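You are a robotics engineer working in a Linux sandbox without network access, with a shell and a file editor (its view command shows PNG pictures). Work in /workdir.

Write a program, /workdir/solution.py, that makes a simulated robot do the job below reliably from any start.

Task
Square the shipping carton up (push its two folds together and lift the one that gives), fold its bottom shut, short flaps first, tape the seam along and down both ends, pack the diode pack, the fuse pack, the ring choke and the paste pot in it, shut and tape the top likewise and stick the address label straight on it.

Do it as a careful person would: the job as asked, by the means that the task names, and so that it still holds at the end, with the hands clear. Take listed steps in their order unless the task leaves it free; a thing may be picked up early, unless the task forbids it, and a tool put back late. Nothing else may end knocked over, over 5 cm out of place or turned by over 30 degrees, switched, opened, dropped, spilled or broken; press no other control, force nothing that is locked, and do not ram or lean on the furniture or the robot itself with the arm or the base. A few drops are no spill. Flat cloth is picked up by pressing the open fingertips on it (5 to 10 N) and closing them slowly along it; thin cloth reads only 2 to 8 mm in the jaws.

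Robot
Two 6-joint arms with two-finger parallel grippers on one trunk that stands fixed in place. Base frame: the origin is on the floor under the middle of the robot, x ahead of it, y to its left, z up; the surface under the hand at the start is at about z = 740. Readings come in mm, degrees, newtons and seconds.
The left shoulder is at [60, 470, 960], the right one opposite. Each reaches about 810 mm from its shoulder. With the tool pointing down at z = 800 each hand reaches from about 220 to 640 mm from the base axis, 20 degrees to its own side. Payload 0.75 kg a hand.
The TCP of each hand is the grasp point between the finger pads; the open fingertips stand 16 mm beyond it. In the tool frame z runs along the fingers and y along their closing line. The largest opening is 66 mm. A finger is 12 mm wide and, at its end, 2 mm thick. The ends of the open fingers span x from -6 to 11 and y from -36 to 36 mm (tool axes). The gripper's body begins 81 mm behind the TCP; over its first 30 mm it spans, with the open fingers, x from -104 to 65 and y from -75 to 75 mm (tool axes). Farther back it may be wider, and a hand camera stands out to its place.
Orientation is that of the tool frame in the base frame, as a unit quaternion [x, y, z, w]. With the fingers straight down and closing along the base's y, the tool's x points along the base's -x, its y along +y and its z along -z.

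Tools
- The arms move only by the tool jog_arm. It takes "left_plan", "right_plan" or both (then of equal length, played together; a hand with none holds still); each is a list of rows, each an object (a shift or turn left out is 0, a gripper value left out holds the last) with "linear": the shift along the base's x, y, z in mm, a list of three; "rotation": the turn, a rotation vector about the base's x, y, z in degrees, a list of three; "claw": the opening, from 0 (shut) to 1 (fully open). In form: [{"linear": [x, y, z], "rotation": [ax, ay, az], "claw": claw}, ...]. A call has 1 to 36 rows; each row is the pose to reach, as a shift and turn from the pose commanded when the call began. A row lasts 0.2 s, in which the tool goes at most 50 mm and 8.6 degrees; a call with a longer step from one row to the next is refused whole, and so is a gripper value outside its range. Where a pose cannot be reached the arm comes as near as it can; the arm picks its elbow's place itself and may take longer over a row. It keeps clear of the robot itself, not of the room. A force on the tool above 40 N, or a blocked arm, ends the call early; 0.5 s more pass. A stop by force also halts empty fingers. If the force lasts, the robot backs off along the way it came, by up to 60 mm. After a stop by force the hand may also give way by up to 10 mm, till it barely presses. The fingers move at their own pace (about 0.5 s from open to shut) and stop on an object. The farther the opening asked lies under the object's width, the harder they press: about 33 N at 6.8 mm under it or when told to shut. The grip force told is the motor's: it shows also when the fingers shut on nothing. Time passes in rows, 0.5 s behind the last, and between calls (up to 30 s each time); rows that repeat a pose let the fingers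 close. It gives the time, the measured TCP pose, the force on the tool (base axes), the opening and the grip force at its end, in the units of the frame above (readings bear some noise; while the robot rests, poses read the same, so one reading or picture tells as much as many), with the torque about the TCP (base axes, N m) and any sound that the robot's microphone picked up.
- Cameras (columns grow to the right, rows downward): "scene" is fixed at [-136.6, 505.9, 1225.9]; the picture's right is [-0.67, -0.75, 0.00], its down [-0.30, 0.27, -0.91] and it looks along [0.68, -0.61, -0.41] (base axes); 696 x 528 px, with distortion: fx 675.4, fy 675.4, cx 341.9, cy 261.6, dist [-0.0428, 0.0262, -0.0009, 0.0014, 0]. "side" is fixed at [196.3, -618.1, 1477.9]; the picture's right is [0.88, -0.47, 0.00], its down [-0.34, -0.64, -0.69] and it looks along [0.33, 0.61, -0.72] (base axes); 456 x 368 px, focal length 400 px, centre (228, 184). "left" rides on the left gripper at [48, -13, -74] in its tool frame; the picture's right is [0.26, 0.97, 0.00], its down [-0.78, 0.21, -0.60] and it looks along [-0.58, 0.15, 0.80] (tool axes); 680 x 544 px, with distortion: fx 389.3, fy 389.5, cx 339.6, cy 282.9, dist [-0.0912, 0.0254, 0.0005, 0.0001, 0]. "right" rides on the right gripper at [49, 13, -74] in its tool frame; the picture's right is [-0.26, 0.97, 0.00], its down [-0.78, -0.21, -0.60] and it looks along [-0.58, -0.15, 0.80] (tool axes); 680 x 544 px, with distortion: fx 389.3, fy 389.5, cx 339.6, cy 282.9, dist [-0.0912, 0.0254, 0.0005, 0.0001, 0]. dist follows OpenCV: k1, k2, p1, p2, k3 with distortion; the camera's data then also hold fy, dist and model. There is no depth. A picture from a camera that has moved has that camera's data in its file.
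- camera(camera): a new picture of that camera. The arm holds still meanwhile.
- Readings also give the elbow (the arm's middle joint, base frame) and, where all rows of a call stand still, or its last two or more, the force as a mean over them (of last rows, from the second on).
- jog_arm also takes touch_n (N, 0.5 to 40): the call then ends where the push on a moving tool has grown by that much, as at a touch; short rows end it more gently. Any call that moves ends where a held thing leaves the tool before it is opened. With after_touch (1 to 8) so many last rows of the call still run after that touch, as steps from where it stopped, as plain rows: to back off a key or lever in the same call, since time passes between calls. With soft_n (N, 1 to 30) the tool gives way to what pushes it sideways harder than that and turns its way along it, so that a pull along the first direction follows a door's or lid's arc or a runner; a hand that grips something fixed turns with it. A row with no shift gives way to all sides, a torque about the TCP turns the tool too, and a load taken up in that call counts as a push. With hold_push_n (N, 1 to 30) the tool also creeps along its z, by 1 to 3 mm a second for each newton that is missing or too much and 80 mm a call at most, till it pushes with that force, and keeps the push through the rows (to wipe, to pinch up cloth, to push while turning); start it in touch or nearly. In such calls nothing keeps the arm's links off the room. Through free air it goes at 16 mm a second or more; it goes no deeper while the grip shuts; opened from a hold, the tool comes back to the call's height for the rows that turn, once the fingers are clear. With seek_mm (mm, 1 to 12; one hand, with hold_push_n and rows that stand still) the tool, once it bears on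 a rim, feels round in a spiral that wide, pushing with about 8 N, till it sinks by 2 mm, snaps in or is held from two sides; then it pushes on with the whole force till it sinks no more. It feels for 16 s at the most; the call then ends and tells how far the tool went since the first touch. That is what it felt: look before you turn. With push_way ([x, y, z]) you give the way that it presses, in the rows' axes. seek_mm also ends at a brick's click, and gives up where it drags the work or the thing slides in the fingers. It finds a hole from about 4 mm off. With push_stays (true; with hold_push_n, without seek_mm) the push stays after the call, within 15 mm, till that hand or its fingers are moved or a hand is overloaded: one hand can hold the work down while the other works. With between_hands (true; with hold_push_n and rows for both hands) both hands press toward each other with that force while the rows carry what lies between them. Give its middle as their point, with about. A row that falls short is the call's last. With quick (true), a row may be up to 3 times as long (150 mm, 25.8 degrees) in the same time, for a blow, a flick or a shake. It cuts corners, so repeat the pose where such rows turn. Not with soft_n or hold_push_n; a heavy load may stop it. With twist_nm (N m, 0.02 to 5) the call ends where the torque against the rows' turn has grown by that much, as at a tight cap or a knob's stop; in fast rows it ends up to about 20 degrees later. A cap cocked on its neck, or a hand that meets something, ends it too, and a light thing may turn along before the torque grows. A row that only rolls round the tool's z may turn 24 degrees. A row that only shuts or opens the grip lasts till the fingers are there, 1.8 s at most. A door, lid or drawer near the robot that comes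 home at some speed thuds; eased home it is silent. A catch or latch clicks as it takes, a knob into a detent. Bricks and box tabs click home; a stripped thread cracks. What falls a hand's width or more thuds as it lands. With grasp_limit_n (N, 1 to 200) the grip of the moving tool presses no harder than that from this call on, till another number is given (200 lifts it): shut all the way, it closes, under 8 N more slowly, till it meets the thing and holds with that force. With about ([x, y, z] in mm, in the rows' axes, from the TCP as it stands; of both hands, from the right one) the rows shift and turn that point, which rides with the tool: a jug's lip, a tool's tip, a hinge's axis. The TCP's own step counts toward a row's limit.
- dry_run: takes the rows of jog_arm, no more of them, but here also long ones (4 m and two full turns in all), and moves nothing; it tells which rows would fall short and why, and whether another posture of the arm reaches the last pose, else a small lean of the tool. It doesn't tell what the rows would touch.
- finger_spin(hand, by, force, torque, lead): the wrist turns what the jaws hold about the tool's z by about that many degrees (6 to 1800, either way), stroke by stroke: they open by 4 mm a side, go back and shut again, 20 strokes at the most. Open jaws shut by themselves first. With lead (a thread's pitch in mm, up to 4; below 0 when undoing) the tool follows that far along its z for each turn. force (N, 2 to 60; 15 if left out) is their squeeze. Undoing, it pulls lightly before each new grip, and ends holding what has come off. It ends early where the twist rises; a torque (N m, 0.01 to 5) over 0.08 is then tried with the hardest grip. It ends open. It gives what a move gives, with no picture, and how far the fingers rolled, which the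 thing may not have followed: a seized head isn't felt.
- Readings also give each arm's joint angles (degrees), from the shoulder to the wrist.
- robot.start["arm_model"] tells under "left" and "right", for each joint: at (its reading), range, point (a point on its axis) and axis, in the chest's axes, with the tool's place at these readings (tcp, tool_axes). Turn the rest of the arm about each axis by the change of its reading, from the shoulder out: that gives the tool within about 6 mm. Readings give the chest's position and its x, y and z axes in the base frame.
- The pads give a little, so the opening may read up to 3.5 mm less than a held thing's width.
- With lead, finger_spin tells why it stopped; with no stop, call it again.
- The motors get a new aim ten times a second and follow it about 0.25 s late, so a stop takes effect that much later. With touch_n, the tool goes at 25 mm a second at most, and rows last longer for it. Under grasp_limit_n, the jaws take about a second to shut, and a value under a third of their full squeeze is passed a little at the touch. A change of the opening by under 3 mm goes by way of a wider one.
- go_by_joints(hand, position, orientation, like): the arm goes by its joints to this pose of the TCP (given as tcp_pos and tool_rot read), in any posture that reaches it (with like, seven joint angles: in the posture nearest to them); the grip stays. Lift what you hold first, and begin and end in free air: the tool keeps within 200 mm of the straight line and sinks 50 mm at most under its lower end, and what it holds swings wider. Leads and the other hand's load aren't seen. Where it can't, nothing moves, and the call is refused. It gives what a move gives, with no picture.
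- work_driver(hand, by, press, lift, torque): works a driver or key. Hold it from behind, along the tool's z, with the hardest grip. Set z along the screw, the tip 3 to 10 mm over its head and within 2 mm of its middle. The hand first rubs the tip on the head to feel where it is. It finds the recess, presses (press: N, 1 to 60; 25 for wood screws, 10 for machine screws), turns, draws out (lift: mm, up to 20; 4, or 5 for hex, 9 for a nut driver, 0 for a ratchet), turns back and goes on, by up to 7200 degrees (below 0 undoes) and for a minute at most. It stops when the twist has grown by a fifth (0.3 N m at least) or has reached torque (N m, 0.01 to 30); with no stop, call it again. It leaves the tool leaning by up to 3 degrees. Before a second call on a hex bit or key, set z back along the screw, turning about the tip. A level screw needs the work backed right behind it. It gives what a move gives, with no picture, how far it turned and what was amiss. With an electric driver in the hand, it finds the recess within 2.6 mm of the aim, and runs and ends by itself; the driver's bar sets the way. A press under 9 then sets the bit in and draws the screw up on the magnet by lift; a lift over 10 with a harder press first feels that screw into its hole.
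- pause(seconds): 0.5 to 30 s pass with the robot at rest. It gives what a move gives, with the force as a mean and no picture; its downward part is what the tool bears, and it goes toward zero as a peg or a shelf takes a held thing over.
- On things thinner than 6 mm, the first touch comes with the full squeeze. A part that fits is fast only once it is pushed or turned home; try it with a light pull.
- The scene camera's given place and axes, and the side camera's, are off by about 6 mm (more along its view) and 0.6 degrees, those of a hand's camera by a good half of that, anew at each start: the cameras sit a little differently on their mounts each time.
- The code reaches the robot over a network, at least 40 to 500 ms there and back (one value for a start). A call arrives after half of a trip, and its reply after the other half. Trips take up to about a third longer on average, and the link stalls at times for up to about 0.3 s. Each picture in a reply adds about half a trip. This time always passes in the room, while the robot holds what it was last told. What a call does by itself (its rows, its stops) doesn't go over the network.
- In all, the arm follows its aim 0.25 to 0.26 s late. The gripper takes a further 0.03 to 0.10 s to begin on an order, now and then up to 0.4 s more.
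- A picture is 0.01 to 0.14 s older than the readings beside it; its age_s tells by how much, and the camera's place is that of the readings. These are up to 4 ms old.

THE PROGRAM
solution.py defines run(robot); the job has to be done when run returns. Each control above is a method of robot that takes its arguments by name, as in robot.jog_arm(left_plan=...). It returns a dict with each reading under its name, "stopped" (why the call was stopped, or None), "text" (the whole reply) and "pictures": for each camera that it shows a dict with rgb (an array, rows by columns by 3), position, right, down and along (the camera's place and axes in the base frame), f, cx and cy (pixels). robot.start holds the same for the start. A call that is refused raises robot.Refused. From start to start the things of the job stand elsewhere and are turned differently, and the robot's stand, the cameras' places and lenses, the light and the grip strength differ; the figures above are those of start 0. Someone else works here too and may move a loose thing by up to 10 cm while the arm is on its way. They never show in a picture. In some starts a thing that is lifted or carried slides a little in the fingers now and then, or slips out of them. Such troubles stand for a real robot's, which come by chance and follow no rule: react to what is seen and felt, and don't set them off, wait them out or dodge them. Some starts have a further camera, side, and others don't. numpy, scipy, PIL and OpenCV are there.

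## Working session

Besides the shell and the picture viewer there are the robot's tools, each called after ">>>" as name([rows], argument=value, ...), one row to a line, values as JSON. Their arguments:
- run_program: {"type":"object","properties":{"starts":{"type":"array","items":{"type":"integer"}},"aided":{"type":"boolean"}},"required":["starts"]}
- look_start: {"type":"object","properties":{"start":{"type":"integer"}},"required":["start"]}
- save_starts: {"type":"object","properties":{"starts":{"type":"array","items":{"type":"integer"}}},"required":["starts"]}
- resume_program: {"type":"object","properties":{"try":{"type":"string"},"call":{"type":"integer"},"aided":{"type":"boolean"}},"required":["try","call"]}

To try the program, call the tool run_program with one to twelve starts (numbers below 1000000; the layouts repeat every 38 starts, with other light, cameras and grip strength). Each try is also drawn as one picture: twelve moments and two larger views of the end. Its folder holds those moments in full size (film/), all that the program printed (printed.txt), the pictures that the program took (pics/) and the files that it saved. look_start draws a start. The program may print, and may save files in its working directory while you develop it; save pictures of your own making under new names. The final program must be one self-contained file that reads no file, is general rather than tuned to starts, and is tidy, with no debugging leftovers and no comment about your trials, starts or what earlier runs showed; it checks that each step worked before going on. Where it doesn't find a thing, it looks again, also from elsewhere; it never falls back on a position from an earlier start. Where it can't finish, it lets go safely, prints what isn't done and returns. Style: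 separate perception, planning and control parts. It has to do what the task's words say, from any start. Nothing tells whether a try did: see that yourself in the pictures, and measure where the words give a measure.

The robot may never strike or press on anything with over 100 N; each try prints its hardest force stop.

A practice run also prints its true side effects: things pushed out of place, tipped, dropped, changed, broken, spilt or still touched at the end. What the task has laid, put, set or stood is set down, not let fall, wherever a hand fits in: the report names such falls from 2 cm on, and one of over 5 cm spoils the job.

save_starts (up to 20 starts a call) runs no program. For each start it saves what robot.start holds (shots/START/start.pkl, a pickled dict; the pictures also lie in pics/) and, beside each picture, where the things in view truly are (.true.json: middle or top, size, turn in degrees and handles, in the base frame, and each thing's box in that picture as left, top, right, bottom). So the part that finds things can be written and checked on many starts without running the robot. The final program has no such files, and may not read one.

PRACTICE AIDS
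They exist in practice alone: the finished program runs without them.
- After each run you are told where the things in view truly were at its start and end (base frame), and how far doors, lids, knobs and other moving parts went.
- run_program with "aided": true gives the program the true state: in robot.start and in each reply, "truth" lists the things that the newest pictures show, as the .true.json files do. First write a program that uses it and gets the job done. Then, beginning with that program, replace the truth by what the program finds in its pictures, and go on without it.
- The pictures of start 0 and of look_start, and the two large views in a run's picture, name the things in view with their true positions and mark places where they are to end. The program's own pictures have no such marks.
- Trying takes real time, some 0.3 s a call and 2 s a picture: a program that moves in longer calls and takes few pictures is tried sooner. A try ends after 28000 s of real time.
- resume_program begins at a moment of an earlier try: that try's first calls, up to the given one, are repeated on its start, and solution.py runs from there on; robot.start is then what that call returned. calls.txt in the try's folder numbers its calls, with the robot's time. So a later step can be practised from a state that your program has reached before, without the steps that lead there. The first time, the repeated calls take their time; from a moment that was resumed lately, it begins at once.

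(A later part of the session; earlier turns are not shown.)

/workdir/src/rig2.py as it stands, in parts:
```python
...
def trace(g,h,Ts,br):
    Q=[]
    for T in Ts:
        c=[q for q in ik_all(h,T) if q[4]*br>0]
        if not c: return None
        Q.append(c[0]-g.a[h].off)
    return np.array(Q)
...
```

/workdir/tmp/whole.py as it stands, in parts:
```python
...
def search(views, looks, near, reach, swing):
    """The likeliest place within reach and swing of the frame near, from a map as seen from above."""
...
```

```bash
cd /workdir && cat > tmp/when.py <<'E'
import sys,re
run,key=sys.argv[1],sys.argv[2]
for n in sys.argv[3:]:
    last=0;print('##',n)
    for l in open(f'/workdir/runs/{int(run):03d}_start{n}/trace.txt'):
        m=re.search(r'\b'+key+r'=(-?\d+)',l)
        if m and abs(int(m[1])-last)>=2 and abs(int(m[1]))<30: last=int(m[1]);print('  ',' '.join(l.split()[:3:2]),last)
E
python tmp/when.py 70 btf 1 3 8 10 30 23; for n in 8 10 23 30 15; do grep -B1 "sprang back" runs/070_start$n/out.txt | grep see | cut -c1-220; done
```

```text
## 1
   187 fold_long_flaps>fold_long_flap>move 9
   188 fold_long_flaps>fold_long_flap>move 17
   189 fold_long_flaps>fold_long_flap>move 19
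   193 fold_long_flaps>move 10
   210 tape>shut_seam>move 8
   246 tape>roll_tape>roll>move 6
   249 tape>roll_tape>lay_near_end>press>roll>move 8
   250 tape>roll_tape>lay_near_end>press>roll>move 11
   257 tape>lift_off>move 8
   279 turn_over>_w>carry>move 10
   281 turn_over>_w>carry>move 8
   294 turn_over>_w>carry>move 10
   297 turn_over>_w>carry>move 13
   298 turn_over>_w>carry>move 8
   468 pack>put_in>move 6
## 3
   202 fold_long_flaps>fold_long_flap>move 8
   203 fold_long_flaps>fold_long_flap>move 15
   208 fold_long_flaps>move 7
   221 tape>shut_seam>press_top>move 4
   257 tape>roll_tape>roll>move 2
   263 tape>roll_tape>lay_near_end>roll>move 4
   269 tape>lift_off>move 6
   291 turn_over>_w>carry>move 9
   292 turn_over>_w>carry>move 6
   309 turn_over>_w>carry>move 8
   312 turn_over>_w>carry>move 6
   362 pack>put_in>move 4
## 8
   216 fold_long_flaps>wedge_short_flaps>move 2
   230 fold_long_flaps>fold_long_flap>move 7
   231 fold_long_flaps>fold_long_flap>move 16
   232 fold_long_flaps>fold_long_flap>move 19
   236 fold_long_flaps>move 10
   237 fold_long_flaps>leave>move 8
   268 tape>shut_seam>move 10
   297 tape>roll_tape>press_top>move 8
   357 turn_over>_w>carry>move 10
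   359 turn_over>_w>carry>move 13
   360 turn_over>_w>carry>move 8
   480 pack>put_in>move 6
## 10
   213 fold_long_flaps>wedge_short_flaps>move 2
   231 fold_long_flaps>fold_long_flap>move 9
   232 fold_long_flaps>fold_long_flap>move 15
   233 fold_long_flaps>fold_long_flap>move 3
   234 fold_long_flaps>fold_long_flap>move 9
   237 fold_long_flaps>move 4
   267 tape>fold_long_flaps>fold_long_flap>stay 2
   276 tape>fold_long_flaps>fold_long_flap>move 4
   277 tape>fold_long_flaps>fold_long_flap>move 12
   278 tape>fold_long_flaps>fold_long_flap>move 6
   280 tape>fold_long_flaps>fold_long_flap>stay 8
   282 tape>fold_long_flaps>move 4
   342 tape>roll_tape>lift_off>move 2
   387 turn_over>_w>carry>move 7
   388 turn_over>_w>carry>move 3
   408 turn_over>_w>carry>move 5
   411 turn_over>_w>carry>move 3
## 30
   232 fold_long_flaps>fold_long_flap>move 8
   233 fold_long_flaps>fold_long_flap>move 17
   234 fold_long_flaps>fold_long_flap>move 19
   238 fold_long_flaps>move 10
   239 fold_long_flaps>leave>move 8
   299 tape>roll_tape>press>roll>move 10
   347 tape>bring>_w>carry>move 8
   393 tape>roll_tape>press>roll>move 10
   432 tape>bring>_w>carry>move 8
   484 tape>roll_tape>press_top>move 6
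   525 turn_over>_w>carry>move 8
   527 turn_over>_w>carry>move 10
   529 turn_over>_w>carry>move 8
   542 turn_over>_w>carry>stay 10
   544 turn_over>_w>carry>move 12
   547 turn_over>_w>carry>move 8
## 23
   225 fold_long_flaps>fold_long_flap>stay 2
   232 fold_long_flaps>fold_long_flap>move 11
   233 fold_long_flaps>fold_long_flap>move 19
   235 fold_long_flaps>fold_long_flap>move 14
   238 fold_long_flaps>move 8
   252 tape>shut_seam>move 6
   279 tape>roll_tape>lift_off>move 8
   283 tape>roll_tape>press_top>move 6
   319 turn_over>_w>carry>stay 8
   341 turn_over>_w>carry>move 10
   342 turn_over>_w>carry>move 7
   474 pack>put_in>move 4
144   see mine[300 -30 853]y-103 sk90 up[73 73  0  0] -> mine[304 -28 853]y-103 sk90 up[42 59  0  0] | true bbf=-2 fbf=-2 lbf=66 rbf=74 c[304 -18 856]y-103t90
169   see mine[305 -26 853]y-103 sk90 up[73 73  0  0] -> mine[305 -27 853]y-103 sk90 up[42 51  0  0] | true lbf=75 rbf=75 c[305 -19 856]y-103t90
161   see mine[ 345 -104  860]y-95 sk90 up[73 73  0  0] -> mine[ 346 -105  860]y-95 sk90 up[59 45  0  0] | true lbf=65 rbf=75 c[ 339 -102  856]y-95t90
170   see mine[325 -80 853]y-70 sk90 up[73 73  0  0] -> mine[328 -83 853]y-69 sk90 up[92 42  0  0] | true lbf=74 rbf=76 c[325 -77 856]y-69t90
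164   see mine[ 322 -158  855]y-90 sk90 up[73 73  0  0] -> mine[ 325 -157  855]y-90 sk90 up[67 48  0  0] | true lbf=68 rbf=75 c[ 324 -156  856]y-90t90
698   see mine[ 392 -170  787]y-60 sk90 up[73 73  0  0] -> mine[ 393 -171  787]y-59 sk90 up[92 48  0  0] | true ltf=76 rtf=70 c[ 395 -176  787]y120t90
723   see mine[ 394 -171  787]y-59 sk90 up[73 73  0  0] -> mine[ 395 -172  787]y-58 sk90 up[92 48  0  0] | true ltf=76 rtf=70 c[ 396 -176  787]y121t90
```

```bash
cd /workdir && for n in 1 12; do grep "fold_long_flaps>\(fold_long\|wedge\|move\|stay\)" runs/070_start$n/trace.txt | head -19 | tail -16 | sed 's/fold_long_flaps>//; s/ g[0-9.]*\/[0-9]*//g' | cut -c1-190; echo; done
```

```text
170 t504 wedge_short_flaps>settle |r [407 -154 906] e[0 0 2] F[-1 0 -7] lbf=68 rbf=76 c[ 405 -208  856]y0t90 
171 t506 wedge_short_flaps>stay |r [408 -154 911] e[0 0 6] F[2 2 0] lbf=64 rbf=72 c[ 407 -208  856]y0t90 
172 t508 wedge_short_flaps>move |r [409 -154 904] e[1 0 7] F[2 2 15] lbf=70 rbf=77 c[ 407 -207  856]y0t90 
173 t509 wedge_short_flaps>move |r [409 -153 897] e[2 1 6] F[3 2 17] lbf=76 rbf=83 c[ 407 -207  856]y0t90 
174 t511 wedge_short_flaps>move |r [406 -155 882] e[-1 -1 -2] F[2 1 6] rbf=98 c[ 404 -208  859]y-1t90 
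175 t512 wedge_short_flaps>move |r [406 -155 881] e[-1 -1 0] F[2 1 14] rbf=99 c[ 404 -209  858]y-1t90 
176 t513 wedge_short_flaps>move |r [407 -155 881] e[-1 -1 0] F[6 3 8] rbf=99 c[ 404 -209  858]y-1t90 
177 t515 fold_long_flap>move |l [409 -56 953] e[-1 1 0] F[-9 10 -1] rbf=99 c[ 404 -209  858]y-1t90 
178 t517 fold_long_flap>move |l [416 -80 952] e[7 5 3] F[-9 17 2] |r [410 -161 880] e[2 -7 -1] F[-2 -7 2] bbf=15 rbf=99 c[ 405 -214  857]y-3t89 
179 t518 fold_long_flap>move |l [416 -101 940] e[7 4 7] F[-7 12 6] |r [410 -162 880] e[2 -7 -1] F[-3 -6 2] bbf=41 ftf=2 rbf=99 c[ 405 -214  857]y-3t90 
180 t520 fold_long_flap>move |l [412 -113 909] e[4 2 4] F[2 -2 10] |r [408 -159 880] e[1 -4 -1] F[-1 -2 0] ftf=2 rbf=98 c[ 405 -212  857]y-1t90 
181 t522 fold_long_flap>stay |l [410 -114 908] e[1 0 4] F[-5 7 13] ftf=2 rbf=98 c[ 405 -212  856]y-1t90 
182 t523 stay |r [409 -158 879] e[2 -4 -1] F[0 0 2] ftf=2 c[ 405 -212  856]y-1t90 
183 t525 move |r [407 -167 998] e[1 0 1] F[1 0 -6]  c[ 405 -212  856]y-1t90 
186 t533 fold_long_flap>move |r [406 -211 959] e[0 -2 0] F[-8 -5 0]  c[ 405 -212  856]y-1t90 
187 t534 fold_long_flap>move |r [407 -197 958] e[1 -2 -1] F[-9 -7 0] |l [405 -118 907] e[-3 -3 3] F[5 -5 14] btf=9 fbf=5 c[ 405 -201  856]y-1t90 

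180 t501 wedge_short_flaps>move |r [414 -152 896] e[1 3 7] F[5 2 20] btf=2 ftf=-2 lbf=71 rbf=82 c[ 413 -204  856]y0t90 
181 t502 wedge_short_flaps>move |r [414 -152 892] e[2 3 10] F[1 1 23] btf=3 ftf=-2 lbf=74 rbf=84 c[ 413 -203  856]y0t90 
182 t504 wedge_short_flaps>move |r [414 -154 878] e[1 1 0] F[5 2 12] lbf=86 rbf=97 c[ 412 -205  857]y0t90 
183 t505 wedge_short_flaps>move |r [414 -155 877] e[2 0 0] F[6 4 14] rbf=98 c[ 412 -206  857]y0t90 
184 t506 wedge_short_flaps>move |r [415 -157 875] e[2 -2 -2] F[2 0 13] rbf=99 c[ 412 -208  856]y-1t90 
185 t507 wedge_short_flaps>move |r [415 -157 875] e[2 -2 0] F[5 3 13] ftf=2 rbf=99 c[ 412 -208  856]y-1t90 
186 t509 fold_long_flap>move |l [415 -58 951] e[0 0 1] F[-9 9 0] ftf=2 rbf=99 c[ 412 -208  856]y-1t90 
187 t510 fold_long_flap>move |l [417 -81 948] e[3 5 2] F[-10 15  3] |r [416 -158 875] e[3 -3 0] F[4 -2 11] bbf=22 rbf=99 c[ 412 -209  856]y-1t90 
188 t512 fold_long_flap>move |l [416 -103 933] e[3 3 3] F[-10 16  6] |r [416 -158 875] e[3 -3 0] F[2 -3 11] bbf=53 ftf=2 rbf=99 c[ 412 -209  856]y-1t90 
189 t514 fold_long_flap>move |l [417 -114 908] e[4 1 6] F[2 -1 11] |r [415 -159 874] e[3 -4 -1] F[3 0 8] ftf=2 rbf=99 c[ 412 -210  856]y-1t90 
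190 t515 fold_long_flap>stay |l [417 -115 908] e[4 0 6] F[-4 5 14] ftf=2 rbf=99 c[ 412 -210  856]y-1t90 
191 t517 stay |r [416 -157 875] e[3 -2 0] F[-1 -3 6] fbf=2 ftf=2 rbf=96 c[ 412 -209  856]y-1t90 
192 t520 move |r [412 -167 993] e[0 1 -2] F[0 1 -5] rbf=95 c[ 412 -209  856]y-1t90 
196 t528 fold_long_flap>move |r [412 -212 956] e[1 -2 -1] F[-8 -5 -1]  c[ 412 -209  856]y-1t90 
197 t530 fold_long_flap>move |r [413 -198 956] e[2 -2 0] F[-9 -7 -2] |l [411 -119 907] e[-2 -3 5] F[6 -5 15] btf=8 fbf=5 c[ 413 -199  856]y-1t90 
198 t531 fold_long_flap>move |r [412 -184 949] e[0 -3 -2] F[-9 -9 0] |l [409 -119 905] e[-4 -4 3] F[-2 2 12] btf=14 fbf=6 c[ 412 -185  856]y-2t91 
```

```bash
cd /workdir && wc -l prog/*
```

```text
   211 prog/a_geometry.py
   265 prog/b_models.py
   418 prog/c_perception.py
   168 prog/d_planning.py
   708 prog/d_stages.py
   242 prog/e_control.py
   856 prog/f_job.py
  2868 total
```

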